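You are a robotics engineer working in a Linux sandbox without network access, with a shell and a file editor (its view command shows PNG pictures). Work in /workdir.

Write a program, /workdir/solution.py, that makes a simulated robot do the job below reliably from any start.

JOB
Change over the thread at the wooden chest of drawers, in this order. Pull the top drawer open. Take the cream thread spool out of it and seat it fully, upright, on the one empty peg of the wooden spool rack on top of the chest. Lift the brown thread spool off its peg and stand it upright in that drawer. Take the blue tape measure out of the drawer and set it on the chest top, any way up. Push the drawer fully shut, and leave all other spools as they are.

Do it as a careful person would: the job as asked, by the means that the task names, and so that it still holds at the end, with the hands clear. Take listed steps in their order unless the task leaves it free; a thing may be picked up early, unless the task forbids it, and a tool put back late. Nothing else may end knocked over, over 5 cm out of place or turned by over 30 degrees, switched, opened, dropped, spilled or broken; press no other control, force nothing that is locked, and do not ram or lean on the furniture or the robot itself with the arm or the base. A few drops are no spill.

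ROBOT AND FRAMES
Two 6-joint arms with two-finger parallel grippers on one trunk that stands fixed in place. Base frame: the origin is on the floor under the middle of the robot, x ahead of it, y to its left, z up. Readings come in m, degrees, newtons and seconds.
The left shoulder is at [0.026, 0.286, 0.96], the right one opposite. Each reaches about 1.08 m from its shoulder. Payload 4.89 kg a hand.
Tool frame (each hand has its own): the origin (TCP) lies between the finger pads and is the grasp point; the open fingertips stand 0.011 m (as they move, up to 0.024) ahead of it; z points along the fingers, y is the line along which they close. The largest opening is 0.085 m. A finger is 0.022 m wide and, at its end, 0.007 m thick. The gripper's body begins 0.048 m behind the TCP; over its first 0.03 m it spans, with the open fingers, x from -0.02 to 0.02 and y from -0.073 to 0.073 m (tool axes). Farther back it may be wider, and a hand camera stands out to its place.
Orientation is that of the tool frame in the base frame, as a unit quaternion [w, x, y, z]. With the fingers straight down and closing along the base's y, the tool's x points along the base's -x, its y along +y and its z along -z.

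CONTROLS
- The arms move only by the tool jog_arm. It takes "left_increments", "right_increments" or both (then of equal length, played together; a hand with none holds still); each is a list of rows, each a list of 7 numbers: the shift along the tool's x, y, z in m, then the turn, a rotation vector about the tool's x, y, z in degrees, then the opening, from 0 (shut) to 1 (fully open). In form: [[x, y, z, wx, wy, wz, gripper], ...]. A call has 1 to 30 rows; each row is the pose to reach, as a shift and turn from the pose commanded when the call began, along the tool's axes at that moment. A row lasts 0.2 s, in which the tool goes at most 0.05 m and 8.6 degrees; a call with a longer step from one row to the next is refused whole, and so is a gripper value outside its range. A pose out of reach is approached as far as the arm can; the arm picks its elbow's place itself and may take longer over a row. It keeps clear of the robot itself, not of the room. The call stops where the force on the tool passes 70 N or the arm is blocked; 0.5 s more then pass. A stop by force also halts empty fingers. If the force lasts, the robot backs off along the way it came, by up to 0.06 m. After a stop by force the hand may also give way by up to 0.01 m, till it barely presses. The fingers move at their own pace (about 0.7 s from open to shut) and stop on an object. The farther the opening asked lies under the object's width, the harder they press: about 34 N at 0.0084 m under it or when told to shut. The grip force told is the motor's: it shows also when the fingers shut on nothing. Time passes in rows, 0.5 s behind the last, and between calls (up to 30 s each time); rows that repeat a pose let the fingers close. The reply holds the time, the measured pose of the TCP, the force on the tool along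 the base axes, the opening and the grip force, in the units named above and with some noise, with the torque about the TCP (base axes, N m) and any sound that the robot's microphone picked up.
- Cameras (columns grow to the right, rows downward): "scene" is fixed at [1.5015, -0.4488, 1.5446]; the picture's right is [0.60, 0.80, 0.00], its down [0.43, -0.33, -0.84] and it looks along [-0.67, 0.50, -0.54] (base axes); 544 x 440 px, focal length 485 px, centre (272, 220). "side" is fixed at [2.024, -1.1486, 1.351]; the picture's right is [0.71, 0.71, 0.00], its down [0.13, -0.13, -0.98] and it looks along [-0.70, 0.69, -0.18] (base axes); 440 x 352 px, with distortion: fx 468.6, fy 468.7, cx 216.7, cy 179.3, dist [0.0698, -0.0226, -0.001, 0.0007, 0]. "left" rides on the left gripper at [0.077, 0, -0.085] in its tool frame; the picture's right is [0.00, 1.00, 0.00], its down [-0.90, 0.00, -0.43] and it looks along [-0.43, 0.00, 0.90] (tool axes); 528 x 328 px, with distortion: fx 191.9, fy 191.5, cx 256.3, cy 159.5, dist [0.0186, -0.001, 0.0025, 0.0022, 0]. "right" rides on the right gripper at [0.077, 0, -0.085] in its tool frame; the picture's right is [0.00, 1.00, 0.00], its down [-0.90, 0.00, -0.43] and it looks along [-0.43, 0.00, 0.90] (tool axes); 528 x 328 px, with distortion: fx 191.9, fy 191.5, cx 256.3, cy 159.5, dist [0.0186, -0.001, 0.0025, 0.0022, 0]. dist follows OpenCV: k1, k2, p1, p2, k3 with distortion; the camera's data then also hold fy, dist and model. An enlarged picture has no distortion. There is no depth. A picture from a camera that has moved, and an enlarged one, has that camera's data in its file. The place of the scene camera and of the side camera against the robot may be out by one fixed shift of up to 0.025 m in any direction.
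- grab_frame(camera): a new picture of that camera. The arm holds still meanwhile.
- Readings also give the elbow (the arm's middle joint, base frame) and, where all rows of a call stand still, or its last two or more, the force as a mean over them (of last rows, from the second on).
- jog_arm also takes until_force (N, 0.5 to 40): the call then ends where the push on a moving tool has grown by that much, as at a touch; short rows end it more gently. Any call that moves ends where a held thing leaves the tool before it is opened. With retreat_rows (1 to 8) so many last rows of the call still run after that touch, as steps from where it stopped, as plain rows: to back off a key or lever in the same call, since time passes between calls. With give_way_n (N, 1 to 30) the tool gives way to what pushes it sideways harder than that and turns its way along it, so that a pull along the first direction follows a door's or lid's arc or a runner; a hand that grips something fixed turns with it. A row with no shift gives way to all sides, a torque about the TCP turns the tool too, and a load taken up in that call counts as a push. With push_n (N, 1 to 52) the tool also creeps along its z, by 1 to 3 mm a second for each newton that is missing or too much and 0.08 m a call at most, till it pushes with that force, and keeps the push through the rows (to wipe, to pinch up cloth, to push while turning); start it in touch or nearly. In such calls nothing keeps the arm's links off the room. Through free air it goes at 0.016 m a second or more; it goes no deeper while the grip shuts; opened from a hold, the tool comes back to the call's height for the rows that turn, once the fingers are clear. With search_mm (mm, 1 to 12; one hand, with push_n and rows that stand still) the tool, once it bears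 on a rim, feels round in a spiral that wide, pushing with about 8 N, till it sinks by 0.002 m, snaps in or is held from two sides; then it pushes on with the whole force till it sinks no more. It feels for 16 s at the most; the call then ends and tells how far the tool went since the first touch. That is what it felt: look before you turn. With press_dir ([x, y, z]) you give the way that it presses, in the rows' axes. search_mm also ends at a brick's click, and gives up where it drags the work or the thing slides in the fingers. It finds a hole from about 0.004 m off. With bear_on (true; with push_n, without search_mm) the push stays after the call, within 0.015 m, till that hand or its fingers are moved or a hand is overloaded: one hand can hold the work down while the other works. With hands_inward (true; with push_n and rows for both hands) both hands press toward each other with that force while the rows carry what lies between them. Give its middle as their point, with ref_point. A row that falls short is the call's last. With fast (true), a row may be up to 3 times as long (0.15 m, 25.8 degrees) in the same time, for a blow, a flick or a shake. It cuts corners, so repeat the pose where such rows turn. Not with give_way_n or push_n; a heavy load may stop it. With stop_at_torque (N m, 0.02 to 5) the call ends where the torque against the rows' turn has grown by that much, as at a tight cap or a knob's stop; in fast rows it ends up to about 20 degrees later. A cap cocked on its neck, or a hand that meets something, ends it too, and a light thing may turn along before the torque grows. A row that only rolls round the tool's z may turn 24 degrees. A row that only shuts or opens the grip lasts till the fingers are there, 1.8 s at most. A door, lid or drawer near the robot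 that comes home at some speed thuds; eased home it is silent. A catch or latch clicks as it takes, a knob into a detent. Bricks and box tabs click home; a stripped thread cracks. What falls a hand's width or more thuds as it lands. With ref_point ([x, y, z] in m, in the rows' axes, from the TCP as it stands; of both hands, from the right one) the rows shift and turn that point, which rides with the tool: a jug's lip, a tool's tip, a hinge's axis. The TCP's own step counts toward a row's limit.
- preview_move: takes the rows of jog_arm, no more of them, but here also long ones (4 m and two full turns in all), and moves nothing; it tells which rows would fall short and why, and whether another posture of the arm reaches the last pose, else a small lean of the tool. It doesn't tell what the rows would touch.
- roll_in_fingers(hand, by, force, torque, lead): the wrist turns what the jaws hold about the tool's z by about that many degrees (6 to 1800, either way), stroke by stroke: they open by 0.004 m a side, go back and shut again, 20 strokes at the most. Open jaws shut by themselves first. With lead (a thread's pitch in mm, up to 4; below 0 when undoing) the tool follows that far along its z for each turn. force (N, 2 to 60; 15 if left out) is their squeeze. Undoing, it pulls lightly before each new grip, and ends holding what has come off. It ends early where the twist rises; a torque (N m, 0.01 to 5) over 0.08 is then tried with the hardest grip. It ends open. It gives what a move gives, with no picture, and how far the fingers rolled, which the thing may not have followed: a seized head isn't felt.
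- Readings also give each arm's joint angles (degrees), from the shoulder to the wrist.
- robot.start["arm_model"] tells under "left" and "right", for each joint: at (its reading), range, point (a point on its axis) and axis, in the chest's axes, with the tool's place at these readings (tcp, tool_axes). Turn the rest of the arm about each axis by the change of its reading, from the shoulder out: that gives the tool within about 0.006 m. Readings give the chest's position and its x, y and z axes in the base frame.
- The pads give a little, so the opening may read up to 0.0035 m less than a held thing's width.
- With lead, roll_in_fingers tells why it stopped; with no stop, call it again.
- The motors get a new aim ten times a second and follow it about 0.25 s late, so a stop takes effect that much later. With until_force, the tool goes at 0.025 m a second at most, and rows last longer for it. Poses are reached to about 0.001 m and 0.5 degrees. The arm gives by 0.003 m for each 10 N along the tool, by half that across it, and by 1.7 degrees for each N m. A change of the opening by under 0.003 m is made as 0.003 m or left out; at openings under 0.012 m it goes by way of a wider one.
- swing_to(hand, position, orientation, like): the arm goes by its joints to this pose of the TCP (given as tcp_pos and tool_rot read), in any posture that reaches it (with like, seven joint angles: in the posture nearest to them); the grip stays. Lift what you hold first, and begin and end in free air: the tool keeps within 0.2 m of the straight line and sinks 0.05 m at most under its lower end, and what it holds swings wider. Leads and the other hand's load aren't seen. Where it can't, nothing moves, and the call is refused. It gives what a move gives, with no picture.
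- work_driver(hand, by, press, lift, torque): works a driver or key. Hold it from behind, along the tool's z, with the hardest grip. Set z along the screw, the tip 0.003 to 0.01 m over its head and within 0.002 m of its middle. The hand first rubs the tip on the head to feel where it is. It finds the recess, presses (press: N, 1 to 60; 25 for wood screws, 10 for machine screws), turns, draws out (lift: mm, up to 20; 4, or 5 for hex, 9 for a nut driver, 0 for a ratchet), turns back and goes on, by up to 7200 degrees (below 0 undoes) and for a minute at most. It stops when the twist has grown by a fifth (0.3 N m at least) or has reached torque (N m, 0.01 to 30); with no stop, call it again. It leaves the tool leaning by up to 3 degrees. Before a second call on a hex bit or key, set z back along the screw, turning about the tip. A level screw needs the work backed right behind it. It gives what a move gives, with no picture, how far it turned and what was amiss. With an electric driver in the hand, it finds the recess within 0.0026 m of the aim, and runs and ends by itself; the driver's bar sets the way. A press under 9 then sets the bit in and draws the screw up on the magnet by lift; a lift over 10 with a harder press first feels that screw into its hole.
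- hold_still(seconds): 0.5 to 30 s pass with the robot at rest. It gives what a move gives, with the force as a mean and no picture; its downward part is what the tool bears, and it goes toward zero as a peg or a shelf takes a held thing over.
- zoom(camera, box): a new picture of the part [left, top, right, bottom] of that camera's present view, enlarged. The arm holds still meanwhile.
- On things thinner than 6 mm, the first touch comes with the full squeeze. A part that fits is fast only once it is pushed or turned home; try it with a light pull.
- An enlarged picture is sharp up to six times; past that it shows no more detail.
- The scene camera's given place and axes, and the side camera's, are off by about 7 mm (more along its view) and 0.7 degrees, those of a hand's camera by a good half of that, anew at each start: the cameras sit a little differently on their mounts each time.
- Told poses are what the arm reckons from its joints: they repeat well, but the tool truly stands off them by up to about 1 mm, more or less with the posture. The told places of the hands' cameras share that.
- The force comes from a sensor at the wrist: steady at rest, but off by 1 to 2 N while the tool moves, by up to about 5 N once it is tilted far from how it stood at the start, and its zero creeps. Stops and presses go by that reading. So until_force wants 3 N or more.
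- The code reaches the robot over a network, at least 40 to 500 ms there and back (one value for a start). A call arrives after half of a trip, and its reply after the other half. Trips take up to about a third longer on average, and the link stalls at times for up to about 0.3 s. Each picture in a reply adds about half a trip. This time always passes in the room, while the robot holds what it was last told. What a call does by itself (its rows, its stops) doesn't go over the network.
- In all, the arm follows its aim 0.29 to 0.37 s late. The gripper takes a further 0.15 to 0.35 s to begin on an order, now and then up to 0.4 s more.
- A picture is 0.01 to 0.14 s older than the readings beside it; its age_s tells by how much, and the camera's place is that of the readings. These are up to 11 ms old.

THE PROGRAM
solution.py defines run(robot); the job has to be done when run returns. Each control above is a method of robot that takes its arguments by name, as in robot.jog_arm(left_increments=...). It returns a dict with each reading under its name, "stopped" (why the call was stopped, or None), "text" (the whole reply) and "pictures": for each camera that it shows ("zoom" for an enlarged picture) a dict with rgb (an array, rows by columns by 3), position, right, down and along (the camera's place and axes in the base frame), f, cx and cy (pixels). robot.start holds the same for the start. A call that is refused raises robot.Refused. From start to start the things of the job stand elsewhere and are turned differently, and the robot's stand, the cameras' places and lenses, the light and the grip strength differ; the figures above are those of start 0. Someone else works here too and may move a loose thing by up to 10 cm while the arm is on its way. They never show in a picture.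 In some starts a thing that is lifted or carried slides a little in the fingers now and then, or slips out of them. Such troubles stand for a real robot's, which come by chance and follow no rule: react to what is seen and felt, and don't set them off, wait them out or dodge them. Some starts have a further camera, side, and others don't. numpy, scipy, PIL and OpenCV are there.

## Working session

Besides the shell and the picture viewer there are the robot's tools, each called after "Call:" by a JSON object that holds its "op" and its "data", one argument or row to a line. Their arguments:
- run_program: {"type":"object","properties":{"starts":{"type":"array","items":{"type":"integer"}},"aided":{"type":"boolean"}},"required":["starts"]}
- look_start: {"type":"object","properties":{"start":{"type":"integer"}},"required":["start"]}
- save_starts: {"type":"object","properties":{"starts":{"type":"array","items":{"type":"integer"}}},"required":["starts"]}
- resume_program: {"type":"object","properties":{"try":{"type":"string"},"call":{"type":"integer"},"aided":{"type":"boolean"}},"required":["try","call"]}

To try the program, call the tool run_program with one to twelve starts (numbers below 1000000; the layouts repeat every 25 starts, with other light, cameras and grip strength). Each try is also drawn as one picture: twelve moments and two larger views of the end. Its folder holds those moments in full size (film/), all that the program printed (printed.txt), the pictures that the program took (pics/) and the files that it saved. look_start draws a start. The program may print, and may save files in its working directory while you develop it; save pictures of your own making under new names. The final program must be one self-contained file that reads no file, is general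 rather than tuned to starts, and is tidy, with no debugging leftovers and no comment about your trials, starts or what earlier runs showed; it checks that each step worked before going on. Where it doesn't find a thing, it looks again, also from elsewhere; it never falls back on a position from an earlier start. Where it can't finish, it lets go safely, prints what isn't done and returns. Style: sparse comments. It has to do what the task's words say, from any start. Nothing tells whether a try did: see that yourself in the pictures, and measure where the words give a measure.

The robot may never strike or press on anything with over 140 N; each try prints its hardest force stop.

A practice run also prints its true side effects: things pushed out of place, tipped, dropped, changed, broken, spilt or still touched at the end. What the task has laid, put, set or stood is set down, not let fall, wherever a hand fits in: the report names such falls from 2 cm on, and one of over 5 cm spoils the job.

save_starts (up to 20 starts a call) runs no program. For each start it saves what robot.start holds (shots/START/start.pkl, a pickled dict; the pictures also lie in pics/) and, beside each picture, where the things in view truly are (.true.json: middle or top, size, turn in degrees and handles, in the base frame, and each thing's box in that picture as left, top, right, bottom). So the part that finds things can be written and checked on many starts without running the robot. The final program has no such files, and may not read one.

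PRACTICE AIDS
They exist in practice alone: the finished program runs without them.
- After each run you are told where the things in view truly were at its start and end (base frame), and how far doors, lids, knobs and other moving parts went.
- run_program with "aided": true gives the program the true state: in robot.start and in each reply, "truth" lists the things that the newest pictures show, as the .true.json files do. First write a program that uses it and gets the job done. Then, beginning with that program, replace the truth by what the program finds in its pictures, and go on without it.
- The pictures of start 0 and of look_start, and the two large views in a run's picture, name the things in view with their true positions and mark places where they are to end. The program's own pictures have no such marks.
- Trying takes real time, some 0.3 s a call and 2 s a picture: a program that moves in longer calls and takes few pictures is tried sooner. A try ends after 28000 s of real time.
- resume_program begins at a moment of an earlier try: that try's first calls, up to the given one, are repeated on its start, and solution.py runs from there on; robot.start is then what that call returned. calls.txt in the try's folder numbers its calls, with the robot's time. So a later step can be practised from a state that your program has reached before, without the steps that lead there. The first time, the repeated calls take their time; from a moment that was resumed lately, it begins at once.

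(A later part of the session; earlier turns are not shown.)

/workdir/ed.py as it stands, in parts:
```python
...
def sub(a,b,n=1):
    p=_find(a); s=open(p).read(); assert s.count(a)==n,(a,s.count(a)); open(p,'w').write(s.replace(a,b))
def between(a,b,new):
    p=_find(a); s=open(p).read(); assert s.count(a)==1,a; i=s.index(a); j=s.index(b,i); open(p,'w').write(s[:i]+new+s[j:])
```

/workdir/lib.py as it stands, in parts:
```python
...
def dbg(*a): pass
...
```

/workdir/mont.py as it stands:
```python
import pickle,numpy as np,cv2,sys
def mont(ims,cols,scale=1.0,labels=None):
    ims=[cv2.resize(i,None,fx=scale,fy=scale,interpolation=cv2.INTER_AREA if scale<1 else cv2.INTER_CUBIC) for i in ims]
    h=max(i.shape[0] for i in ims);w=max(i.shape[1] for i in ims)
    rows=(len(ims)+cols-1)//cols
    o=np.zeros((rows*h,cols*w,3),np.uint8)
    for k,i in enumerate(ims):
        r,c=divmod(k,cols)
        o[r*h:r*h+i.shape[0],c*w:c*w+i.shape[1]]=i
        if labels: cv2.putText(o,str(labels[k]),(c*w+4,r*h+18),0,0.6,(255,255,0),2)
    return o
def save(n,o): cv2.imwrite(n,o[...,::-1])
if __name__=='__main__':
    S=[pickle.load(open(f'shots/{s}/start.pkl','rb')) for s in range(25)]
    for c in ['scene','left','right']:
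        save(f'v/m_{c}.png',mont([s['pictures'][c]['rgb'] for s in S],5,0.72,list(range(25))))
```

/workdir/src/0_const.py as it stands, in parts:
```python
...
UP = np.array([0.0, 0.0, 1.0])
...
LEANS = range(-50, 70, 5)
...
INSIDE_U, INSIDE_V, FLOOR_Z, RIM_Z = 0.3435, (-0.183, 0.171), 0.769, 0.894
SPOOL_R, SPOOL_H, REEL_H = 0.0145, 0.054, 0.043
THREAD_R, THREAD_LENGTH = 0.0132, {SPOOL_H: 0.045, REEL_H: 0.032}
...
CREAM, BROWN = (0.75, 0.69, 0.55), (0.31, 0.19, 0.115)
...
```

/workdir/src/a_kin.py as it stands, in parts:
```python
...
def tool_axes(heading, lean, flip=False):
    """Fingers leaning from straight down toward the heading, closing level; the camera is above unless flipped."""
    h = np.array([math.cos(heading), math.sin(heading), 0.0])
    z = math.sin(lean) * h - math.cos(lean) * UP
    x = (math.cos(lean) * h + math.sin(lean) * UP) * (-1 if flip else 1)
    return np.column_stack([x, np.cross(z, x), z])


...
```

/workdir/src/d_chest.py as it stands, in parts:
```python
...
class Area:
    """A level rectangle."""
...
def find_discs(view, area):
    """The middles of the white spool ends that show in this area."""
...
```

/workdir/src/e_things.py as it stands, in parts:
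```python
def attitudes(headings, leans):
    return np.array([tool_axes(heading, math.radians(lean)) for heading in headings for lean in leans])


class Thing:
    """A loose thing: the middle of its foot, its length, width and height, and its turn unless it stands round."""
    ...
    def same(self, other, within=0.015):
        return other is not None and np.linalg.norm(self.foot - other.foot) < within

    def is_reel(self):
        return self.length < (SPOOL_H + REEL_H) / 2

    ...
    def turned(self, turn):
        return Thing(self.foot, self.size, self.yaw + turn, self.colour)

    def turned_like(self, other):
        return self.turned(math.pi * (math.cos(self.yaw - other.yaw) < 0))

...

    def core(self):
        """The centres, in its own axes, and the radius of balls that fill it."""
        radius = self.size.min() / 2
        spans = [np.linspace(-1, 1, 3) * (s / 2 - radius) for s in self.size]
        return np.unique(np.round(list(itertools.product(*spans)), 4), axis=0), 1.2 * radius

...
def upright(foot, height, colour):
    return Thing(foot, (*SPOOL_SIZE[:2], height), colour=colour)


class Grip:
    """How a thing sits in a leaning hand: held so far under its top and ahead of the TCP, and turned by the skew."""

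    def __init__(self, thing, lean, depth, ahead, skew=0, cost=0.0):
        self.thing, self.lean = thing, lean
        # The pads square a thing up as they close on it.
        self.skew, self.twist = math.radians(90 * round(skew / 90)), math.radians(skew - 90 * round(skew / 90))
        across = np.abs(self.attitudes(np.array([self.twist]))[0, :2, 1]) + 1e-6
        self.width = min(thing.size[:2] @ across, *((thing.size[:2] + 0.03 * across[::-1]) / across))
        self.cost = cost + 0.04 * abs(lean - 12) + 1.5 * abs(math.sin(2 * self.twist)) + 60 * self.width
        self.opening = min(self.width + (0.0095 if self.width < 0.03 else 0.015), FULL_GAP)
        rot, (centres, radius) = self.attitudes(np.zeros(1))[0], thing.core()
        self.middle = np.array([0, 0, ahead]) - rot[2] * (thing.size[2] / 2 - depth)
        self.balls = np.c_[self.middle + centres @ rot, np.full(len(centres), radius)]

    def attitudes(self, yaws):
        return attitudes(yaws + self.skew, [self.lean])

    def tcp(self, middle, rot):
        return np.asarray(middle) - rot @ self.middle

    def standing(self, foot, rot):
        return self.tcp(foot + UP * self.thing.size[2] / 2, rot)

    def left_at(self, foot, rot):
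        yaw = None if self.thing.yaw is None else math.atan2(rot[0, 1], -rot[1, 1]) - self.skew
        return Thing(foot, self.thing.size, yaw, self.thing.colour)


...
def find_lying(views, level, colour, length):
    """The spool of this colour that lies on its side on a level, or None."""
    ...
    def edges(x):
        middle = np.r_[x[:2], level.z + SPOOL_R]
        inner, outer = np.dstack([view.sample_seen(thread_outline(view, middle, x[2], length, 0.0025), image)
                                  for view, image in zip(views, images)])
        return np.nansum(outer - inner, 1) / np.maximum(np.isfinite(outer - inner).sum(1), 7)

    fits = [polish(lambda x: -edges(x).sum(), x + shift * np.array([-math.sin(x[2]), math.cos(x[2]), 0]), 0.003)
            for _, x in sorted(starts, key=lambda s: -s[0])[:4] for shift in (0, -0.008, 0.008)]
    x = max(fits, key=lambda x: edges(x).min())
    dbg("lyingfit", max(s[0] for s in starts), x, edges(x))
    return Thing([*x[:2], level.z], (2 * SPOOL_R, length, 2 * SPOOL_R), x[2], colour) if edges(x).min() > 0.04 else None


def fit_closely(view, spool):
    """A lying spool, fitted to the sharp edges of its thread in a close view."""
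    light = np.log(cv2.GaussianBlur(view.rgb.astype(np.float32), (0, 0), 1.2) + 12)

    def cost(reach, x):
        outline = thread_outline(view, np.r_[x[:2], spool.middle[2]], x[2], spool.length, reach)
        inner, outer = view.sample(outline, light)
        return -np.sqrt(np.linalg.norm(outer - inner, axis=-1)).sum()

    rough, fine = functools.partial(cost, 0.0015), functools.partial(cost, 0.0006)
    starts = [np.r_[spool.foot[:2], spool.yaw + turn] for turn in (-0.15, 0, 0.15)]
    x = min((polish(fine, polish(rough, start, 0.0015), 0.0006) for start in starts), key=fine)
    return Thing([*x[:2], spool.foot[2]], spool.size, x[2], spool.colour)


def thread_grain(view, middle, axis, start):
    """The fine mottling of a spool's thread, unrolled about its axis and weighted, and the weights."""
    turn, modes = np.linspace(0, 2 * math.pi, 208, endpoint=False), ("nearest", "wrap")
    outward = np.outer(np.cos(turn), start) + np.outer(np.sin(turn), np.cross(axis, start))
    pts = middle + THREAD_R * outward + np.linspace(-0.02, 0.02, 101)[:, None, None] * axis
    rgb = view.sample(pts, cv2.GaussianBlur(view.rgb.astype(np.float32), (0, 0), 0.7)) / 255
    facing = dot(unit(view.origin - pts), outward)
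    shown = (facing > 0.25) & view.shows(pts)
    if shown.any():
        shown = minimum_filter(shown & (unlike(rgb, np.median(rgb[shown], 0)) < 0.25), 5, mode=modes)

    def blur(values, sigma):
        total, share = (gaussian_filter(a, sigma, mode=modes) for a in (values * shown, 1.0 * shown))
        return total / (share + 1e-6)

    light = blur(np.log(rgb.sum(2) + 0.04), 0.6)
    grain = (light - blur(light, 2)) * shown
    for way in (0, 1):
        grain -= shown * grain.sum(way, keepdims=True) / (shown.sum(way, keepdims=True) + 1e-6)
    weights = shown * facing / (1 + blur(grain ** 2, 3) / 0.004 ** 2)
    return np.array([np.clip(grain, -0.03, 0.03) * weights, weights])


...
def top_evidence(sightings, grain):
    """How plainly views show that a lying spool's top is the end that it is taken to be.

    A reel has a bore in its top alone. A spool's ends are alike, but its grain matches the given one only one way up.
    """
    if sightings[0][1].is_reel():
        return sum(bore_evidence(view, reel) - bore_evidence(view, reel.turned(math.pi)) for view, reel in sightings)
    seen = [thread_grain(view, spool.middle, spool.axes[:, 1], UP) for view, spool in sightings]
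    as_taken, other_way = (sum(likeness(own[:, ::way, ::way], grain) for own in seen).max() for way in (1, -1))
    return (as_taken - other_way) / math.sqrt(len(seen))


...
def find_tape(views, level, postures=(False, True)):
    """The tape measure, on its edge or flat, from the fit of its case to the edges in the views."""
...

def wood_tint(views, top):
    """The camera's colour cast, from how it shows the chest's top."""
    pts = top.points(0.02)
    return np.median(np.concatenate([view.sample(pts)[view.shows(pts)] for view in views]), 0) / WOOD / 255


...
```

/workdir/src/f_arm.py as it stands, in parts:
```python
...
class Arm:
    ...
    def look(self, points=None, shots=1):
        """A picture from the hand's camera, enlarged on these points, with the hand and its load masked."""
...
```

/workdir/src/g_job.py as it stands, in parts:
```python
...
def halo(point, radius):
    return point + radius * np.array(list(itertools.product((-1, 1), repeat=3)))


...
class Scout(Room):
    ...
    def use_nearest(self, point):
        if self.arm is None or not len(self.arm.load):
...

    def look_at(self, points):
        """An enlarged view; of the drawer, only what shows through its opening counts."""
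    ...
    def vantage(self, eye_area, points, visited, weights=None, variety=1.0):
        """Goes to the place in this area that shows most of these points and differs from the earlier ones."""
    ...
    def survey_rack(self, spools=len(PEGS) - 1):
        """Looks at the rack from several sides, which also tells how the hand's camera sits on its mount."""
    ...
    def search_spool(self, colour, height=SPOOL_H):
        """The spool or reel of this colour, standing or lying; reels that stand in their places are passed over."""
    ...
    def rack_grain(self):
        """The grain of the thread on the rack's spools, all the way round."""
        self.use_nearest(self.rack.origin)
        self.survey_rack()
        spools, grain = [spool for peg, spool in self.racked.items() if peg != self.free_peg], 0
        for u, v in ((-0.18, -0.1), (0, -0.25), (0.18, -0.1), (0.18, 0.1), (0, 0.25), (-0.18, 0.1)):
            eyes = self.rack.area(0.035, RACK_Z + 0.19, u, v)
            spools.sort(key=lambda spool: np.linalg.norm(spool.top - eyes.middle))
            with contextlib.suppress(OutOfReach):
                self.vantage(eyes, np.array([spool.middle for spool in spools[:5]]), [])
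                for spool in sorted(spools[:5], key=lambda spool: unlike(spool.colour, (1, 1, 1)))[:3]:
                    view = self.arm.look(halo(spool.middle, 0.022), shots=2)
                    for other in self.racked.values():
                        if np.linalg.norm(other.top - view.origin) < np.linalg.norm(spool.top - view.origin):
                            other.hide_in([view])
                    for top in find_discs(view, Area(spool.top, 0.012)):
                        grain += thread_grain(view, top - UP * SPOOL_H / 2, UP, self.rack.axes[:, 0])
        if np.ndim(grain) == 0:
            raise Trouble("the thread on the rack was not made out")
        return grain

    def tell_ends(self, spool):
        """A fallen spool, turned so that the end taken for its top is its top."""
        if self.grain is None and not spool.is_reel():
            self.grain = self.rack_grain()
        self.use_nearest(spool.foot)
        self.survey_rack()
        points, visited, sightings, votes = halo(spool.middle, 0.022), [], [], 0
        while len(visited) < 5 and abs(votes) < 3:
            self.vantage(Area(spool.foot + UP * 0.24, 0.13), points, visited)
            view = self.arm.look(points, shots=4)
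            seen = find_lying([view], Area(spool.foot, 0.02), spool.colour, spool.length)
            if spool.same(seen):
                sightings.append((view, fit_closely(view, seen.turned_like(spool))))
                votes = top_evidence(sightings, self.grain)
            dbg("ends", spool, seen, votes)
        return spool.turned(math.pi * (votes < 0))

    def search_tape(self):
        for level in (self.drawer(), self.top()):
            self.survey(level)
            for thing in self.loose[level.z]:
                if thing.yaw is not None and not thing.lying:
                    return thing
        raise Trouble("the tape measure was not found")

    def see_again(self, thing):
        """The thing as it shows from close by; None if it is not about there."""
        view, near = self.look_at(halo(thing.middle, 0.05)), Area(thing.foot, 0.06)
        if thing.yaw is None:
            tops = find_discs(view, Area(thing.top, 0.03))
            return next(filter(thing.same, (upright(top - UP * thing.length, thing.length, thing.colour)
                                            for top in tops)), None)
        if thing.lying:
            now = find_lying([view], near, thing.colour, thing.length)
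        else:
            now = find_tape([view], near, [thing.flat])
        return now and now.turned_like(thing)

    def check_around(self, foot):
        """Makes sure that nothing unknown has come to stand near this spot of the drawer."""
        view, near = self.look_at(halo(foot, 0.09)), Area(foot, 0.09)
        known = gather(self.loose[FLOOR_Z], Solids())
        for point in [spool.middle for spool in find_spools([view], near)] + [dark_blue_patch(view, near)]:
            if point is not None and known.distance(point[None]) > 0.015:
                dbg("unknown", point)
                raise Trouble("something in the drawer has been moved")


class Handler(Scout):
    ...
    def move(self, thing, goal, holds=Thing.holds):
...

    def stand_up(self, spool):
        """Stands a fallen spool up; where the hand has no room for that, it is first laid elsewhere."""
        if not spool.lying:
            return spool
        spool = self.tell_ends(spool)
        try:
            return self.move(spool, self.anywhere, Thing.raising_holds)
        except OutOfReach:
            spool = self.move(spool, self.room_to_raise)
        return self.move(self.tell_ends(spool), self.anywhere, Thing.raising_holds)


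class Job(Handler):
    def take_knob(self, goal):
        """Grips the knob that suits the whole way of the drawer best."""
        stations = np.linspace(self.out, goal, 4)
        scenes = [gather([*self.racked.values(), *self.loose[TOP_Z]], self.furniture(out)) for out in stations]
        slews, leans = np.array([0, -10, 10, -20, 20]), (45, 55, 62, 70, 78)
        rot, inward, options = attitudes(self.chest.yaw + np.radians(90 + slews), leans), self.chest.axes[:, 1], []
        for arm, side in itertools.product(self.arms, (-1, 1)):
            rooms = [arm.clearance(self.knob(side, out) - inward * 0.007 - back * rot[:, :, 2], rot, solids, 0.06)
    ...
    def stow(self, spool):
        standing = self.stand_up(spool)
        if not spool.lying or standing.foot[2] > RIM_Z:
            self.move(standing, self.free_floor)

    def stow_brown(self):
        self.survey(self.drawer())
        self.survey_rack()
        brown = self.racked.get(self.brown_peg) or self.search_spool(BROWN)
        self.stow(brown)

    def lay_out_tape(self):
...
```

View /workdir/runs/032_start161/film.png

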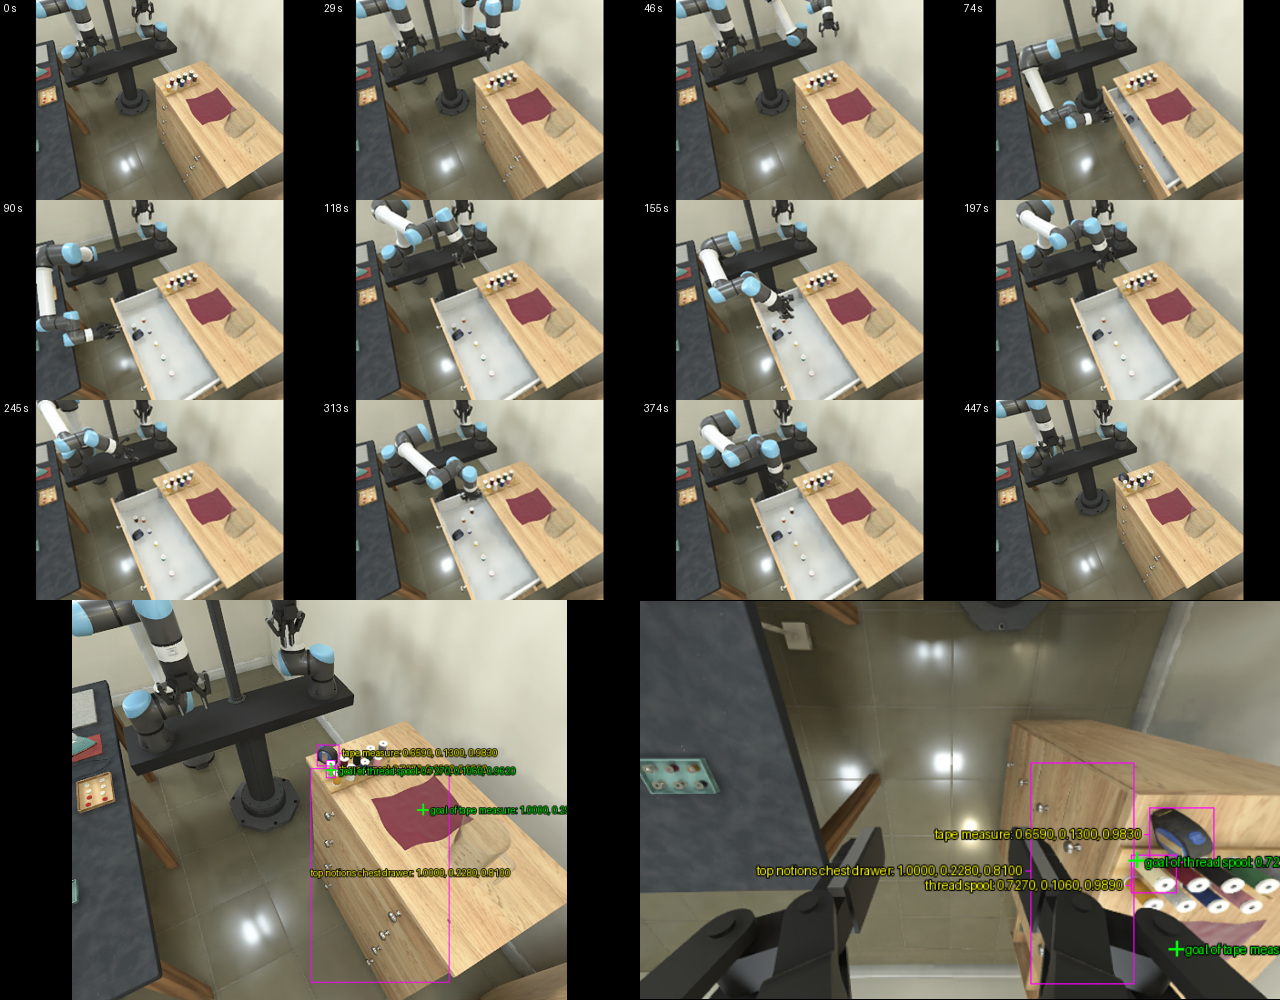

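```bash
cd /workdir; cp -r src old/src_v7; cat ed.py; cat e14.py | head -20; cat build.py; grep -n "def tool_axes" -A8 src/*.py
```

```text
import glob
def _find(a):
    fs=[p for p in sorted(glob.glob('/workdir/src/*.py')) if a in open(p).read() and 'z_debug' not in p]
    assert len(fs)==1,(fs,a); return fs[0]
def sub(a,b,n=1):
    p=_find(a); s=open(p).read(); assert s.count(a)==n,(a,s.count(a)); open(p,'w').write(s.replace(a,b))
def between(a,b,new):
    p=_find(a); s=open(p).read(); assert s.count(a)==1,a; i=s.index(a); j=s.index(b,i); open(p,'w').write(s[:i]+new+s[j:])
from ed import *
sub('0.125, 0.066) * UP','0.125, 0.078) * UP')
sub('FINGER_BALLS = 84\n','FINGER_BALLS = 84\nLONGEST_SLIDE = 0.028\n')
sub('if not -0.008 < self.lower(spot, rot, [0.03]) < 0.02:','if not -0.008 < self.lower(spot, rot, [LONGEST_SLIDE + 0.01]) < LONGEST_SLIDE:')
sub('[PEG_H + 0.016, PEG_H + 0.006]','[PEG_H + LONGEST_SLIDE, PEG_H + 0.006]')
sub('''        if above > 0.02:
            raise Trouble("the spool did not go down the peg")''','''        if above > LONGEST_SLIDE:
            raise Trouble("the spool did not go down the peg")''')
import sys,re,pickle,numpy as np
files=['0_const','a_kin','b_view','c_world','d_chest','e_things','f_arm','g_job']
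s=''.join(open(f'/workdir/src/{f}.py').read() for f in files)
mode=sys.argv[1] if len(sys.argv)>1 else 'dev'
if mode=='final':
    s=re.sub(r'(?m)^ *dbg\(.*\n','',s)
else:
    F=[]
    for k,v in (eval(sys.argv[2]) if len(sys.argv)>2 else {}).items():
        st=pickle.load(open(f'/workdir/shots/{k}/start.pkl','rb'))
        F.append((list(map(float,[*st['left_tcp_pos'],*st['right_tcp_pos']])),v))
    assert len({tuple(f[0]) for f in F})==len(F),'keys clash'
    s+=f"\nFAULTS = {F}\n"+open('/workdir/src/z_debug.py').read()
compile(s,'solution','exec')
open('/workdir/solution.py','w').write(s); print(len(s.splitlines()),'lines')
src/a_kin.py:24:def tool_axes(heading, lean, flip=False):
src/a_kin.py-25-    """Fingers leaning from straight down toward the heading, closing level; the camera is above unless flipped."""
src/a_kin.py-26-    h = np.array([math.cos(heading), math.sin(heading), 0.0])
src/a_kin.py-27-    z = math.sin(lean) * h - math.cos(lean) * UP
src/a_kin.py-28-    x = (math.cos(lean) * h + math.sin(lean) * UP) * (-1 if flip else 1)
src/a_kin.py-29-    return np.column_stack([x, np.cross(z, x), z])
src/a_kin.py-30-
src/a_kin.py-31-
src/a_kin.py-32-class Kinematics:
```

```bash
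cd /workdir; cat src/a_kin.py src/b_view.py src/c_world.py src/d_chest.py
```

```text
def unit(v):
    v = np.asarray(v, float)
    return v / np.maximum(np.linalg.norm(v, axis=-1, keepdims=True), 1e-12)


def rotm(vec):
    return Rotation.from_rotvec(vec).as_matrix()


def rotv(mat):
    return Rotation.from_matrix(mat).as_rotvec()


def dot(a, b):
    return np.sum(a * b, axis=-1)


def angle_about(axis, a, b):
    return np.arctan2(dot(axis, np.cross(a, b)), dot(a, b) - dot(a, axis) * dot(b, axis))


def tool_axes(heading, lean, flip=False):
    """Fingers leaning from straight down toward the heading, closing level; the camera is above unless flipped."""
    h = np.array([math.cos(heading), math.sin(heading), 0.0])
    z = math.sin(lean) * h - math.cos(lean) * UP
    x = (math.cos(lean) * h + math.sin(lean) * UP) * (-1 if flip else 1)
    return np.column_stack([x, np.cross(z, x), z])


class Kinematics:
    """Closed-form model of one arm."""

    JOINTS = [0, 1, 3, 4, 5, 6]

    def __init__(self, model, origin):
        j = self.JOINTS
        self.q0 = np.radians(model["at"])[j]
        self.limits = np.radians(model["range"])[j]
        self.pts = np.array(model["point"])[j] + origin
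        self.axes = unit(np.array(model["axis"])[j])
        self.tcp = np.array(model["tcp"]) + origin
        self.rot = np.array(model["tool_axes"]).T
        p, a = self.pts, self.axes
        centre = p[4] + a[4] * dot(self.tcp - p[4], a[4])
        self.hand = dot(self.tcp - centre, self.rot[:, 2])
        self.offset = dot(centre - p[0], a[1])
        self.link5 = dot(centre - p[3], a[4])
        self.ahead = np.cross(a[1], UP)
        flat = lambda v: np.array([dot(v, self.ahead), v[2]])
        self.upper, self.fore = flat(p[2] - p[1]), flat(p[3] - p[2])
        self.lateral = [dot(v - p[0], a[1]) for v in p[1:4]]
        self.foot = np.array([p[0, 0], p[0, 1], p[1, 2]])

    def solve(self, pos, rot, wrist=1):
        """Joint angles, the points along the arm, and the least margin to a limit (below 0: out of reach)."""
        pos = np.atleast_2d(pos)
        rot = np.broadcast_to(rot, (len(pos), 3, 3))
        a, z = self.axes, rot[:, :, 2]
        centre = pos - self.hand * z
        d = centre - self.foot
        radius = np.maximum(np.hypot(d[:, 0], d[:, 1]), abs(self.offset) + 1e-6)
        yaw = np.arctan2(d[:, 1], d[:, 0]) - np.arcsin(self.offset / radius)
        ahead = np.stack([np.cos(yaw), np.sin(yaw), 0 * yaw], -1)
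        side = np.cross(UP, ahead)
        a5 = wrist * unit(np.cross(side, z)) * np.sign(dot(np.cross(a[1], self.rot[:, 2]), a[4]))
        w1 = centre - self.link5 * a5 - self.foot
        r, h = dot(w1, ahead), w1[:, 2]
        l1, l2 = np.linalg.norm(self.upper), np.linalg.norm(self.fore)
        cos_bend = (r * r + h * h - l1 * l1 - l2 * l2) / (2 * l1 * l2)
        bend = np.arccos(np.clip(cos_bend, -1, 1))
        lean = np.arctan2(r, h) - np.arctan2(l2 * np.sin(bend), l1 + l2 * np.cos(bend))
        lean0, fore0 = math.atan2(*self.upper), math.atan2(*self.fore)
        pitch = np.arctan2(dot(a5, ahead), a5[:, 2]) - math.atan2(dot(a[4], self.ahead), a[4][2])
        s5, s6 = dot(a[3], a[1]), dot(a[5], self.rot[:, 2])
        dq = np.stack([
            angle_about(a[0], self.ahead, ahead),
            lean - lean0,
            bend - (fore0 - lean0),
            np.sign(s5) * (pitch - (lean + bend - fore0)),
            angle_about(a5, side, z) - angle_about(a[4], a[1], self.rot[:, 2]),
            np.sign(s6) * (angle_about(z, a5, rot[:, :, 0]) - angle_about(self.rot[:, 2], a[4], self.rot[:, 0])),
        ], -1)
        middle = self.limits.mean(1)
        q = (self.q0 + dq - middle + np.pi) % (2 * np.pi) - np.pi + middle
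        margin = np.minimum(q - self.limits[:, 0], self.limits[:, 1] - q).min(1)
        margin = np.minimum(margin, np.arccos(np.clip(np.abs(dot(side, z)), 0, 1)))
        margin = np.minimum(margin, bend - 0.1)
        elbow = self.foot + l1 * (np.sin(lean)[:, None] * ahead + np.cos(lean)[:, None] * UP)
        wrist1 = self.foot + r[:, None] * ahead + h[:, None] * UP
        chain = np.stack([
            self.foot + self.lateral[0] * side, elbow + self.lateral[0] * side, elbow + self.lateral[1] * side,
            wrist1 + self.lateral[2] * side, wrist1 + self.offset * side, centre], 1)
        return q, chain, margin

    def forward(self, q):
        rot, shift = np.eye(3), 0
        for p, a, d in zip(self.pts, self.axes, (np.atleast_2d(q) - self.q0).T):
            step = rotm(np.outer(d, a))
            rot, shift = rot @ step, shift + (rot @ (p - step @ p)[..., None])[..., 0]
        return rot @ self.tcp + shift, rot @ self.rot


class View:
    """One picture with its camera."""

    def __init__(self, pic):
        self.rgb = np.asarray(pic["rgb"])
        self.origin = np.array(pic["position"], float)
        self.axes = rotm(rotv(np.column_stack([pic["right"], pic["down"], pic["along"]])))
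        self.focal = np.array([pic["f"], pic.get("fy", pic["f"])], float)
        self.centre = np.array([pic["cx"], pic["cy"]], float) - 0.5
        self.dist = np.array(pic.get("dist", np.zeros(5)), float)
        self.size = np.array(self.rgb.shape[1::-1])
        self.clear, self.tint, self.corrected = np.ones(self.rgb.shape[:2], np.uint8), np.ones(3), False

    def moved(self, shift, turn):
        """The same picture with its camera shifted and turned in its own axes."""
        view = copy.copy(self)
        view.origin, view.axes = self.origin + self.axes @ shift, self.axes @ rotm(turn)
        return view

    def hide(self, centres, radii):
        depths = (centres - self.origin) @ self.axes[:, 2]
        for px, radius, depth in zip(self.project(centres), radii, depths):
            if depth > 0.03:
                cv2.circle(self.clear, px.round().astype(int).tolist(), int(self.focal[0] * radius / depth) + 1, 0, -1)

    def warp(self, xy):
        k1, k2, p1, p2, k3 = self.dist
        x, y = xy[..., 0], xy[..., 1]
        r2 = np.minimum(x * x + y * y, 4.0)
        gain = 1 + r2 * (k1 + r2 * (k2 + r2 * k3))
        return np.stack([x * gain + 2 * p1 * x * y + p2 * (r2 + 2 * x * x),
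                         y * gain + p1 * (r2 + 2 * y * y) + 2 * p2 * x * y], -1)

    def project(self, pts):
        local = (np.asarray(pts) - self.origin) @ self.axes
        return self.warp(local[..., :2] / np.maximum(local[..., 2:], 1e-3)) * self.focal + self.centre

    def rays(self, px):
        target = (np.asarray(px, float) - self.centre) / self.focal
        xy = target
        for _ in range(6):
            xy = xy + target - self.warp(xy)
        return unit(np.concatenate([xy, np.ones_like(xy[..., :1])], -1) @ self.axes.T)

    def hit(self, px, point, normal=UP):
        ray = self.rays(px)
        return self.origin + ray * (dot(point - self.origin, normal) / dot(ray, normal))[..., None]

    def sees(self, pts, border=1):
        px = self.project(pts)
        return np.all((px >= border) & (px <= self.size - 1 - border), axis=-1)

    def shows(self, pts):
        return self.sees(pts) & (self.sample(pts, self.clear) > 0)

    def sample(self, pts, image=None):
        image = self.rgb if image is None else image
        px = np.clip(self.project(pts), -5, 5000).astype(np.float32)
        grid = px if px.ndim == 3 else px.reshape(-1, 1, 2)
        out = cv2.remap(image, grid[..., 0], grid[..., 1], cv2.INTER_LINEAR, borderMode=cv2.BORDER_REPLICATE)
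        return out.reshape(px.shape[:-1] + image.shape[2:])

    def sample_seen(self, pts, image):
        return np.where(self.sees(pts), self.sample(pts, image), math.nan)


def tip_ahead(gap):
    return 0.024 - 0.013 * (gap / FULL_GAP) ** 2.9


def hand_balls(gap):
    """The hand as balls (x, y, z, radius) in the tool frame, the fingers first."""
    tip, y = tip_ahead(gap), gap / 2
    fingers, rest = [], []
    for s in (-1, 1):
        for d in np.linspace(0.001, 0.036, 7):
            fingers += [(x, s * (y + t), tip - d, 0.001) for x in (-0.01, 0.01) for t in (0.001, 0.006)]
            fingers += [(x, s * (y + 0.004 + 0.48 * d), tip - d - 0.002, 0.003) for x in (-0.0045, 0.0045)]
        rest += [(x, s * (y + d), tip - 0.048, 0.0105) for x in (-0.005, 0.005) for d in (0.007, 0.021)]
        rest += [(0, s * ((y + 0.023) * (1 - t) + 0.059 * t), (tip - 0.05) * (1 - t) - 0.085 * t, 0.011)
                 for t in (0.33, 0.66, 1)]
        rest += [(x, s * (y / 2 + 0.011), tip / 2 - 0.06, 0.009) for x in (-0.01, 0.01)]
        rest += [(0, s * 0.013, -0.068, 0.021), (0, s * 0.026, -0.086, 0.021)]
        rest += [(-0.043, s * 0.009, z, 0.015) for z in (-0.092, -0.112)]
    rest += [(0.027 * math.cos(t), 0.027 * math.sin(t), -0.108, 0.012) for t in np.arange(8) * math.pi / 4]
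    rest += [(0, 0, z, 0.04) for z in (-0.127, -0.15, -0.175, -0.2)]
    rest += [(0.081, 0, -0.1, 0.022), (0.052, 0, -0.115, 0.011)]
    return np.array(fingers + rest)


def arm_balls(chain, rot):
    """The links as balls: upper arm (6), forearm (9), first wrist housing (2), the other wrist housings (6)."""
    shoulder, elbow_in, elbow_out, wrist1, wrist2, centre = np.moveaxis(chain, 1, 0)
    parts = [(shoulder, elbow_in, np.linspace(0, 1, 6), [0.075, 0.06, 0.055, 0.055, 0.06, 0.075]),
             (elbow_out, wrist1, np.linspace(0, 0.92, 9), [0.065] + [0.045] * 8),
             (wrist1, wrist2, [-0.22, 0.3], [0.048] * 2),
             (wrist2, centre, [-0.27, 0.1, 0.5, 1.0], [0.048] * 4),
             (centre, centre - rot[:, :, 2], [0.03, -0.03], [0.048, 0.042])]
    pts = [a[:, None] + np.reshape(t, (1, -1, 1)) * (b - a)[:, None] for a, b, t, _ in parts]
    return np.concatenate(pts, 1), np.concatenate([r for *_, r in parts])


def ball_gap(a, ra, b, rb):
    sq = dot(a, a)[:, :, None] + dot(b, b)[:, None] - 2 * a @ np.swapaxes(b, 1, 2)
    return (np.sqrt(np.maximum(sq, 0)) - ra[:, None] - rb).min((1, 2))


class Solids:
    """Upright boxes and cylinders that the robot has to keep clear of."""

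    def __init__(self):
        self.items = []

    def box(self, centre, half, yaw=0.0, rounding=0.0):
        self.items.append((np.array(centre, float), np.array(half, float), yaw, rounding))

    def post(self, foot, radius, height):
        self.box(foot + UP * height / 2, [0, 0, height / 2], 0.0, radius)

    def distance(self, pts, reach=0.16):
        """Signed distance of each point to the nearest solid, capped at reach."""
        x, y, z = (np.ascontiguousarray(pts[..., i], np.float32).ravel() for i in range(3))
        best = np.full(len(x), reach, np.float32)
        for centre, half, yaw, rounding in self.items:
            c, s = math.cos(yaw), math.sin(yaw)
            wide = np.array([abs(c) * half[0] + abs(s) * half[1], abs(s) * half[0] + abs(c) * half[1]]) + rounding
            near = np.flatnonzero((np.abs(z - centre[2]) < half[2] + best) & (np.abs(x - centre[0]) < wide[0] + best)
                                  & (np.abs(y - centre[1]) < wide[1] + best))
            dx, dy = x[near] - centre[0], y[near] - centre[1]
            a, b = np.abs(c * dx + s * dy) - half[0], np.abs(c * dy - s * dx) - half[1]
            flat = np.hypot(np.maximum(a, 0), np.maximum(b, 0)) + np.minimum(np.maximum(a, b), 0) - rounding
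            tall = np.abs(z[near] - centre[2]) - half[2]
            d = np.hypot(np.maximum(flat, 0), np.maximum(tall, 0)) + np.minimum(np.maximum(flat, tall), 0)
            best[near] = np.minimum(best[near], d)
        return best.reshape(pts.shape[:-1])


class Frame:
    """A place and a turn on the floor."""

    def __init__(self, x, y, yaw):
        self.origin, self.yaw = np.array([x, y, 0.0]), yaw
        self.axes = rotm(UP * yaw)

    def at(self, *pts):
        return self.origin + np.asarray(pts[0] if len(pts) == 1 else pts, float) @ self.axes.T

    def local(self, pts):
        return (np.asarray(pts) - self.origin) @ self.axes

    def area(self, half, z, u=0.0, v=0.0):
        return Area(self.at(u, v, 0) * (1, 1, 0) + UP * z, half, self.yaw)


class Area:
    """A level rectangle."""

    def __init__(self, middle, half, yaw=0.0):
        self.middle, self.half, self.yaw = np.array(middle, float), np.ones(2) * half, yaw
        self.frame, self.z = Frame(*middle[:2], yaw), middle[2]

    def raised(self, rise, margin=0.0):
        return Area(self.middle + UP * rise, np.maximum(self.half + margin, 0), self.yaw)

    def grid(self, step):
        counts = np.ceil(self.half / step - 0.01)
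        u, v = (np.clip(np.arange(-n, n + 1) * step, -h, h) for n, h in zip(counts, self.half))
        return self.frame.at(np.stack([*np.meshgrid(u, v), np.full((len(v), len(u)), self.z)], -1))

    def points(self, step):
        return self.grid(step).reshape(-1, 3)

    def covers(self, pts):
        return np.all(np.abs(self.frame.local(pts)[..., :2]) < self.half, axis=-1)


def warmth_and_light(rgb):
    log = np.log(cv2.GaussianBlur(rgb.astype(np.float32), (0, 0), 0.7) + 12)
    return np.dstack([log[..., 0] - log[..., 2], log[..., 1]])


def wood_level(feature):
    """The warmth that parts wood from wall and floor."""
    warmth = feature[..., 0][feature[..., 1] > np.percentile(feature[..., 1], 40)]
    scaled = np.clip(warmth * 170 + 20, 0, 255).astype(np.uint8)
    return (cv2.threshold(scaled, 0, 255, cv2.THRESH_OTSU)[0] - 20) / 170


def search_chest(view, near=None):
    """Places for the chest, best first, at which wood ends along the rim of its top and fills its body."""
    feature = warmth_and_light(view.rgb)
    other = ((feature[..., 0] < wood_level(feature)) & (feature[..., 1] > 4.0)).astype(np.float32)
    if near is None:
        middle, reach, yaws = view.hit(view.size / 2, UP * TOP_Z), 0.6, np.radians(np.arange(0, 180, 2.5))
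    else:
        middle, reach, yaws = near.origin, 0.12, near.yaw + np.radians(np.arange(-8, 9))
    step, n = 0.0125, round(reach / 0.0125)
    nu, nv = np.round(TOP_HALF / step).astype(int)

    def around(image, du=0, dv=0):
        row, col = image.shape[0] // 2 + dv, image.shape[1] // 2 + du
        return image[row - n:row + n + 1, col - n:col + n + 1]

    found = []
    for yaw in yaws:
        grid = Frame(*middle[:2], yaw).area(TOP_HALF + reach + step, TOP_Z).grid(step)
        flat, seen = view.sample(grid, feature / np.float32([0.2, 0.4])), view.shows(grid)
        beyond, score = view.sample(grid, other) * seen, 0
        for axis, box, du, dv in ((1, (1, 2 * nv - 1), nu, 0), (0, (2 * nu - 1, 1), 0, nv)):
            rise = np.clip(np.roll(flat, -1, axis) - np.roll(flat, 1, axis), -1, 1).sum(-1) * seen
            for sign in (-1, 1):
                edge = around(cv2.blur(-sign * rise, box), sign * du, sign * dv)
                free = around(cv2.blur(np.roll(beyond, -sign, axis), box), sign * du, sign * dv)
                score += np.sqrt(np.maximum(edge, 0)) * (1 + free ** 2)
        for drop in (0, 0.25, 0.5):
            cut = grid - UP * drop
            foreign = np.where(view.shows(cut), view.sample(cut, other), np.float32(0.05))
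            score *= np.exp(-2 * around(cv2.blur(foreign, (2 * nu - 3, 2 * nv - 3))))
        row, col = np.unravel_index(score.argmax(), score.shape)
        chest = Frame(*around(grid)[row, col, :2], yaw)
        facing_away = chest.local(np.zeros(3))[1] > 0
        found.append((score.max(), Frame(*chest.origin[:2], yaw + math.pi * facing_away)))
    return sorted(found, key=lambda f: -f[0])


def fit_chest(chest, views, reach):
    """Refines the chest's place on the rim of its top; also tells what share of its ends and long sides agrees."""
    rim, out = [], []
    for axis, sign in itertools.product((0, 1), (-1, 1)):
        for t in np.arange(-TOP_HALF[1 - axis] + 0.03, TOP_HALF[1 - axis] - 0.02, 0.015):
            p = np.array([t, t, TOP_Z])
            p[axis] = sign * TOP_HALF[axis]
            rim.append(p)
            out.append(np.eye(3)[axis] * sign)
    rim, out = np.array(rim), np.array(out)
    features, misses = [warmth_and_light(view.rgb) for view in views], []
    for span in (reach, reach / 2, 0.006):
        offsets = np.arange(-span - 0.004, span + 0.0041, 0.0005)
        found, index = [], []
        for view, feature in zip(views, features):
            lines = chest.at(rim[:, None] + offsets[:, None] * out[:, None])
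            along = np.cross(UP, out) @ chest.axes.T
            f = np.mean([view.sample(lines + d * along[:, None], feature) for d in (-0.005, 0, 0.005)], 0)
            drop = np.maximum((f[:, :-6] - f[:, 6:]) / (0.2, 0.4), 0).sum(-1)
            peak = drop.argmax(1)
            good = view.sees(lines).all(1) & (drop.max(1) > 0.2) & (f[..., 1].min(1) > f[:, 0, 1] - 1.3)
            good &= f[:, 0, 0] > np.percentile(feature[..., 0], 95) - 0.45
            found.append(lines[np.arange(len(rim)), peak + 3][good])
            index.append(np.flatnonzero(good))
        found, index = np.concatenate(found), np.concatenate(index)
        start = np.array([*chest.origin[:2], chest.yaw])

        def misfit(x):
            return np.r_[dot(Frame(*x).local(found) - rim[index], out[index]), (x - start) * 0.05]

        fit = least_squares(misfit, start, loss="cauchy", f_scale=span / 5)
        chest, misses = Frame(*fit.x), np.abs(fit.fun[:-3])
    agrees = np.isin(np.arange(len(rim)), index[misses < 0.003])
    return chest, [agrees[out[:, axis] != 0].mean() for axis in (0, 1)]


def find_discs(view, area):
    """The middles of the white spool ends that show in this area."""
    span = np.linalg.norm(area.middle - view.origin) / view.focal[0]
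    step = float(np.clip(span * 0.8, 0.0006, 0.001))
    grid = area.grid(step)
    pale = cv2.GaussianBlur(view.rgb.astype(np.float32), (0, 0), max(0.4 * step / span, 0.3)).min(2)
    flat = view.sample(grid, pale)
    n = round(0.018 / step)
    radius = np.hypot(*np.mgrid[-n:n + 1, -n:n + 1]) * step

    def ring(image, low, high):
        kernel = ((radius >= low) & (radius <= high)).astype(np.float32)
        return cv2.filter2D(image, -1, kernel / kernel.sum())

    white = ring(flat, 0.0065, 0.0115)
    rough = np.sqrt(np.maximum(ring(flat * flat, 0.0065, 0.0115) - white ** 2, 0))
    score = (white - ring(flat, 0, 0.003) - 2 * rough) / (white + 10)
    score *= white > 0.97 * ring(flat, 0.0155, 0.018)
    peaks = (score > 0.1) & (score == cv2.dilate(score, np.ones((n, n)))) & (white > 0.45 * np.percentile(pale, 99))
    middles = [centre_bore(view, pale, point) for point in grid[peaks & view.shows(grid)]]
    return np.reshape([middle for middle in middles if middle is not None], (-1, 3))


def centre_bore(view, pale, middle):
    """Centres a point on the bore in a spool's upper end; None if there is no bore."""
    turn = np.arange(32) * math.pi / 16
    spokes = np.c_[np.cos(turn), np.sin(turn), 0 * turn]
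    radii = np.arange(0.0005, 0.0105, 0.0001)
    for _ in range(3):
        pts = middle + spokes[:, None] * radii[:, None]
        if not view.sees(pts).all():
            return None
        level = view.sample(pts, pale)
        white, dark = np.median(level[:, -25:]), level[:, :35].min(1, keepdims=True)
        if np.median(dark) > 0.85 * white or np.percentile(level[:, -25:], 8) < 0.75 * white:
            return None
        share = np.clip((white - level) / np.maximum(white - dark, 1), 0, 1)
        share[np.arange(len(radii)) < level[:, :35].argmin(1)[:, None]] = 1
        edge = radii[0] + np.clip((share - 0.25) / 0.5, 0, 1).sum(1) * 0.0001
        middle = middle + 2 * np.mean(edge[:, None] * spokes, 0)
    colour = view.sample(middle + 0.009 * spokes).mean(0)
    is_round, is_white = 0.002 < edge.mean() < 0.0058 and edge.std() < 0.0009, np.ptp(colour) < 0.32 * colour.max()
    return middle if is_round and is_white else None


def fit_rack(tops, prior_yaw):
    """The rack's frame from the tops of the spools on it; None if they don't stand like that."""
    tops, best = tops * (1, 1, 0), (4, None)
    for a, b in itertools.combinations(tops, 2):
        if abs(np.linalg.norm(b - a) - 0.104) > 0.008:
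            continue
        yaw = prior_yaw + (math.atan2(*(b - a)[1::-1]) - prior_yaw) % math.pi - math.pi / 2
        for peg in PEGS:
            frame = Frame(*((a + b) / 2 - rotm(UP * yaw) @ peg)[:2], yaw)
            miss = np.linalg.norm(tops[:, None] - frame.at(PEGS), axis=2).min(0)
            votes = np.sum(np.maximum(1 - (miss / 0.014) ** 2, 0))
            if votes > best[0]:
                best = (votes, frame)
    return best[1] and settle_rack(best[1], tops)


def pegs_under(rack, tops):
    """The peg that each of these tops stands on, or -1."""
    miss = np.linalg.norm((tops[:, None] - rack.at(PEGS))[..., :2], axis=2)
    return np.where(miss.min(1) < 0.013, miss.argmin(1), -1)


def settle_rack(rack, tops):
    pegs, start = pegs_under(rack, tops), np.array([*rack.origin[:2], rack.yaw])

    def misfit(x):
        return np.r_[(Frame(*x).at(PEGS[pegs]) - tops)[pegs >= 0, :2].ravel(), (x - start) * 0.01]

    return Frame(*least_squares(misfit, start, loss="soft_l1", f_scale=0.0007).x)


def calibrate(views, rack):
    """The shift and turn of the hand's camera that make its views of the rack's spools agree; None if none does."""
    z, seen = RACK_Z + SPOOL_H, []
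    for view in views:
        tops = find_discs(view, rack.area(np.add(RACK_HALF, 0.04), z))
        shown = fit_rack(tops, rack.yaw)
        if shown and np.linalg.norm(shown.origin - rack.origin) < 0.035:
            pegs = pegs_under(shown, tops)
            seen.append((view, view.project(tops[pegs >= 0]), pegs[pegs >= 0]))
    if len(seen) < 3:
        return None

    def misses(x):
        places, slack = Frame(*x[6:9]).at(PEGS + UP * z), x[9:].reshape(-1, 3)
        return np.concatenate([(view.moved(x[:3], x[3:6]).hit(px, UP * z - s) + s - places[pegs])[:, :2].ravel()
                               for (view, px, pegs), s in zip(seen, slack)])

    def misfit(x):
        return np.r_[2.5 * np.arcsinh(misses(x) / 0.0005), x[:3] / 0.004, x[3:6] / 0.005, x[9:] / 0.0006]

    x = least_squares(misfit, np.r_[np.zeros(6), rack.origin[:2], rack.yaw, np.zeros(3 * len(seen))], x_scale=0.01).x
    return x[:6] if np.percentile(np.abs(misses(x)), 90) < 0.001 and np.abs(x[9:]).max() < 0.003 else None
```

```bash
cd /workdir; cat > e15.py <<'EOF'
from ed import *
between('def tool_axes(heading, lean, flip=False):','    return np.column_stack([x, np.cross(z, x), z])','''def tool_axes(heading, lean):
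    """Fingers leaning from straight down toward the heading and closing level, with the camera on the heading's side."""
    h = np.array([math.cos(heading), math.sin(heading), 0.0])
    z = math.sin(lean) * h - math.cos(lean) * UP
    x = math.cos(lean) * h + math.sin(lean) * UP
'''.replace("Fingers leaning from straight down toward the heading and closing level, with the camera on the heading's side.","Fingers leaning from straight down toward the heading and closing level, with the camera on that side."))
sub('''    def core(self):''','''    def laying_holds(self):
        """Grips on a spool that stands on its head that lay it down with a quarter turn of the hand."""
        laid, turns = on_its_side(self.foot, self.length, 0.0, self.colour), np.radians(np.arange(0, 360, 10))
        return [(Grip(laid, way * (90 - lean), 0.0145, 0.0165, way * 90), attitudes(turns, [-way * lean]))
                for lean in range(35, 70, 5) for way in (1, -1) if -way * lean in LEANS]

    def core(self):''')
sub('''class Grip:
''','''def on_its_side(foot, length, yaw, colour):
    return Thing(foot, (2 * SPOOL_R, length, 2 * SPOOL_R), yaw, colour)


class Grip:
''')
sub('''    return Thing([*x[:2], level.z], (2 * SPOOL_R, length, 2 * SPOOL_R), x[2], colour) if edges(x).min() > 0.04 else None''',
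    '''    return on_its_side([*x[:2], level.z], length, x[2], colour) if edges(x).min() > 0.04 else None''')
sub('''    return Thing([*x[:2], spool.foot[2]], spool.size, x[2], spool.colour)''','''    return on_its_side([*x[:2], spool.foot[2]], spool.length, x[2], spool.colour)''')
sub('''def thread_grain(view, middle, axis, start):
    """The fine mottling of a spool's thread, unrolled about its axis and weighted, and the weights."""
    turn, modes = np.linspace(0, 2 * math.pi, 208, endpoint=False), ("nearest", "wrap")
''','''def thread_grain(view, spool):
    """The fine mottling of a spool's thread, unrolled about its axis and weighted, and the weights."""
    turn, modes = np.linspace(0, 2 * math.pi, 208, endpoint=False), ("nearest", "wrap")
    start, axis = spool.axes[:, 0], spool.axes[:, 1] if spool.lying else UP
''')
sub('''    pts = middle + THREAD_R * outward''','''    pts = spool.middle + THREAD_R * outward''')
sub('''grain += thread_grain(view, top - UP * SPOOL_H / 2, UP, self.rack.axes[:, 0])''','''grain += thread_grain(view, Thing(top - UP * SPOOL_H))''')
sub('''thread_grain(view, spool.middle, spool.axes[:, 1], UP) for''','''thread_grain(view, spool) for''')
sub('''How plainly views show that a lying spool's top''','''How plainly views show that a spool's top''')
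sub('''def wood_tint(views, top):''','''def find_again(view, thing, reach):
    """The thing as a close view shows it; None if it is not about there."""
    if thing.yaw is None:
        tops = find_discs(view, Area(thing.top, 0.03))
        return next(filter(thing.same, (upright(top - UP * thing.length, thing.length, thing.colour)
                                        for top in tops)), None)
    near = Area(thing.foot, reach)
    now = find_lying([view], near, thing.colour, thing.length) if thing.lying else find_tape([view], near, [thing.flat])
    return now and now.turned_like(thing)


def wood_tint(views, top):''')
between('''    def see_again(self, thing):''','''    def check_around''','''    def see_again(self, thing):
        return find_again(self.look_at(halo(thing.middle, 0.05)), thing, 0.06)

''')
between('''    def tell_ends(self, spool):''','''    def search_tape''','''    def is_reversed(self, spool):
        """Whether the end taken for a fallen spool's top is its foot."""
        if self.grain is None and not spool.is_reel():
            self.grain = self.rack_grain()
        self.use_nearest(spool.foot)
        self.survey_rack()
        points, visited, sightings, votes = halo(spool.middle, 0.022), [], [], 0
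        while len(visited) < 5 and abs(votes) < 3:
            self.vantage(Area(spool.foot + UP * 0.24, 0.13), points, visited)
            view = self.arm.look(points, shots=4)
            seen = find_again(view, spool, 0.02)
            if spool.same(seen):
                sightings.append((view, fit_closely(view, seen) if seen.lying else seen))
                votes = top_evidence(sightings, self.grain)
            dbg("ends", spool, seen, votes)
        return votes < 0

''')
between('''    def stand_up(self, spool):''','''class Job(Handler):''','''    def stand_up(self, spool):
        """Stands a fallen spool on its foot; it is first laid elsewhere if it is on its head or the hand lacks room."""
        if not spool.lying:
            if not self.fallen or spool.is_reel() or not self.is_reversed(spool):
                return spool
            spool = self.move(spool, self.room_to_raise, Thing.laying_holds)
        spool = spool.turned(math.pi * self.is_reversed(spool))
        try:
            return self.move(spool, self.anywhere, Thing.raising_holds)
        except OutOfReach:
            spool = self.move(spool, self.room_to_raise)
        return self.move(spool.turned(math.pi * self.is_reversed(spool)), self.anywhere, Thing.raising_holds)


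''')
sub('''        if not spool.lying or standing.foot[2] > RIM_Z:''','''        if standing is spool or standing.foot[2] > RIM_Z:''')
sub('''        brown = self.racked.get(self.brown_peg) or self.search_spool(BROWN)
        self.stow(brown)
''','''        if self.brown_peg in self.racked:
            self.move(self.racked[self.brown_peg], self.free_floor)
        else:
            self.stow(self.search_spool(BROWN))
''')
EOF
python3 e15.py && python3 build.py dev && cat > t73.py <<'EOF'
from lib import *
s=upright([0,0,0],SPOOL_H,BROWN)
for g,rots in s.laying_holds():
    pl=g.attitudes(np.array([0.3]))[0]
    M=pl@rots[3].T
    l=g.left_at(np.zeros(3),pl)
    print(g.lean,g.skew,g.width,g.opening,g.middle,M@-UP,l.axes[:,1])
EOF
python3 t73.py
```

```text
1909 lines
55 1.5707963267948966 0.029000000999999005 0.03850000099999901 [0.     0.     0.0165] [-0.2955  0.9553 -0.    ] [-0.2955  0.9553  0.    ]
-55 -1.5707963267948966 0.029000000999999005 0.03850000099999901 [0.     0.     0.0165] [-0.2955  0.9553 -0.    ] [-0.2955  0.9553  0.    ]
50 1.5707963267948966 0.029000000999999005 0.03850000099999901 [0.     0.     0.0165] [-0.2955  0.9553 -0.    ] [-0.2955  0.9553  0.    ]
-50 -1.5707963267948966 0.029000000999999005 0.03850000099999901 [0.     0.     0.0165] [-0.2955  0.9553 -0.    ] [-0.2955  0.9553  0.    ]
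45 1.5707963267948966 0.029000000999999005 0.03850000099999901 [0.     0.     0.0165] [-0.2955  0.9553 -0.    ] [-0.2955  0.9553  0.    ]
-45 -1.5707963267948966 0.029000000999999005 0.03850000099999901 [0.     0.     0.0165] [-0.2955  0.9553 -0.    ] [-0.2955  0.9553  0.    ]
40 1.5707963267948966 0.029000000999999005 0.03850000099999901 [0.     0.     0.0165] [-0.2955  0.9553 -0.    ] [-0.2955  0.9553  0.    ]
-40 -1.5707963267948966 0.029000000999999005 0.03850000099999901 [0.     0.     0.0165] [-0.2955  0.9553 -0.    ] [-0.2955  0.9553  0.    ]
-35 -1.5707963267948966 0.029000000999999005 0.03850000099999901 [0.     0.     0.0165] [-0.2955  0.9553 -0.    ] [-0.2955  0.9553  0.    ]
-30 -1.5707963267948966 0.029000000999999005 0.03850000099999901 [0.     0.     0.0165] [-0.2955  0.9553 -0.    ] [-0.2955  0.9553  0.    ]
-25 -1.5707963267948966 0.029000000999999005 0.03850000099999901 [0.     0.     0.0165] [-0.2955  0.9553 -0.    ] [-0.2955  0.9553  0.    ]
```

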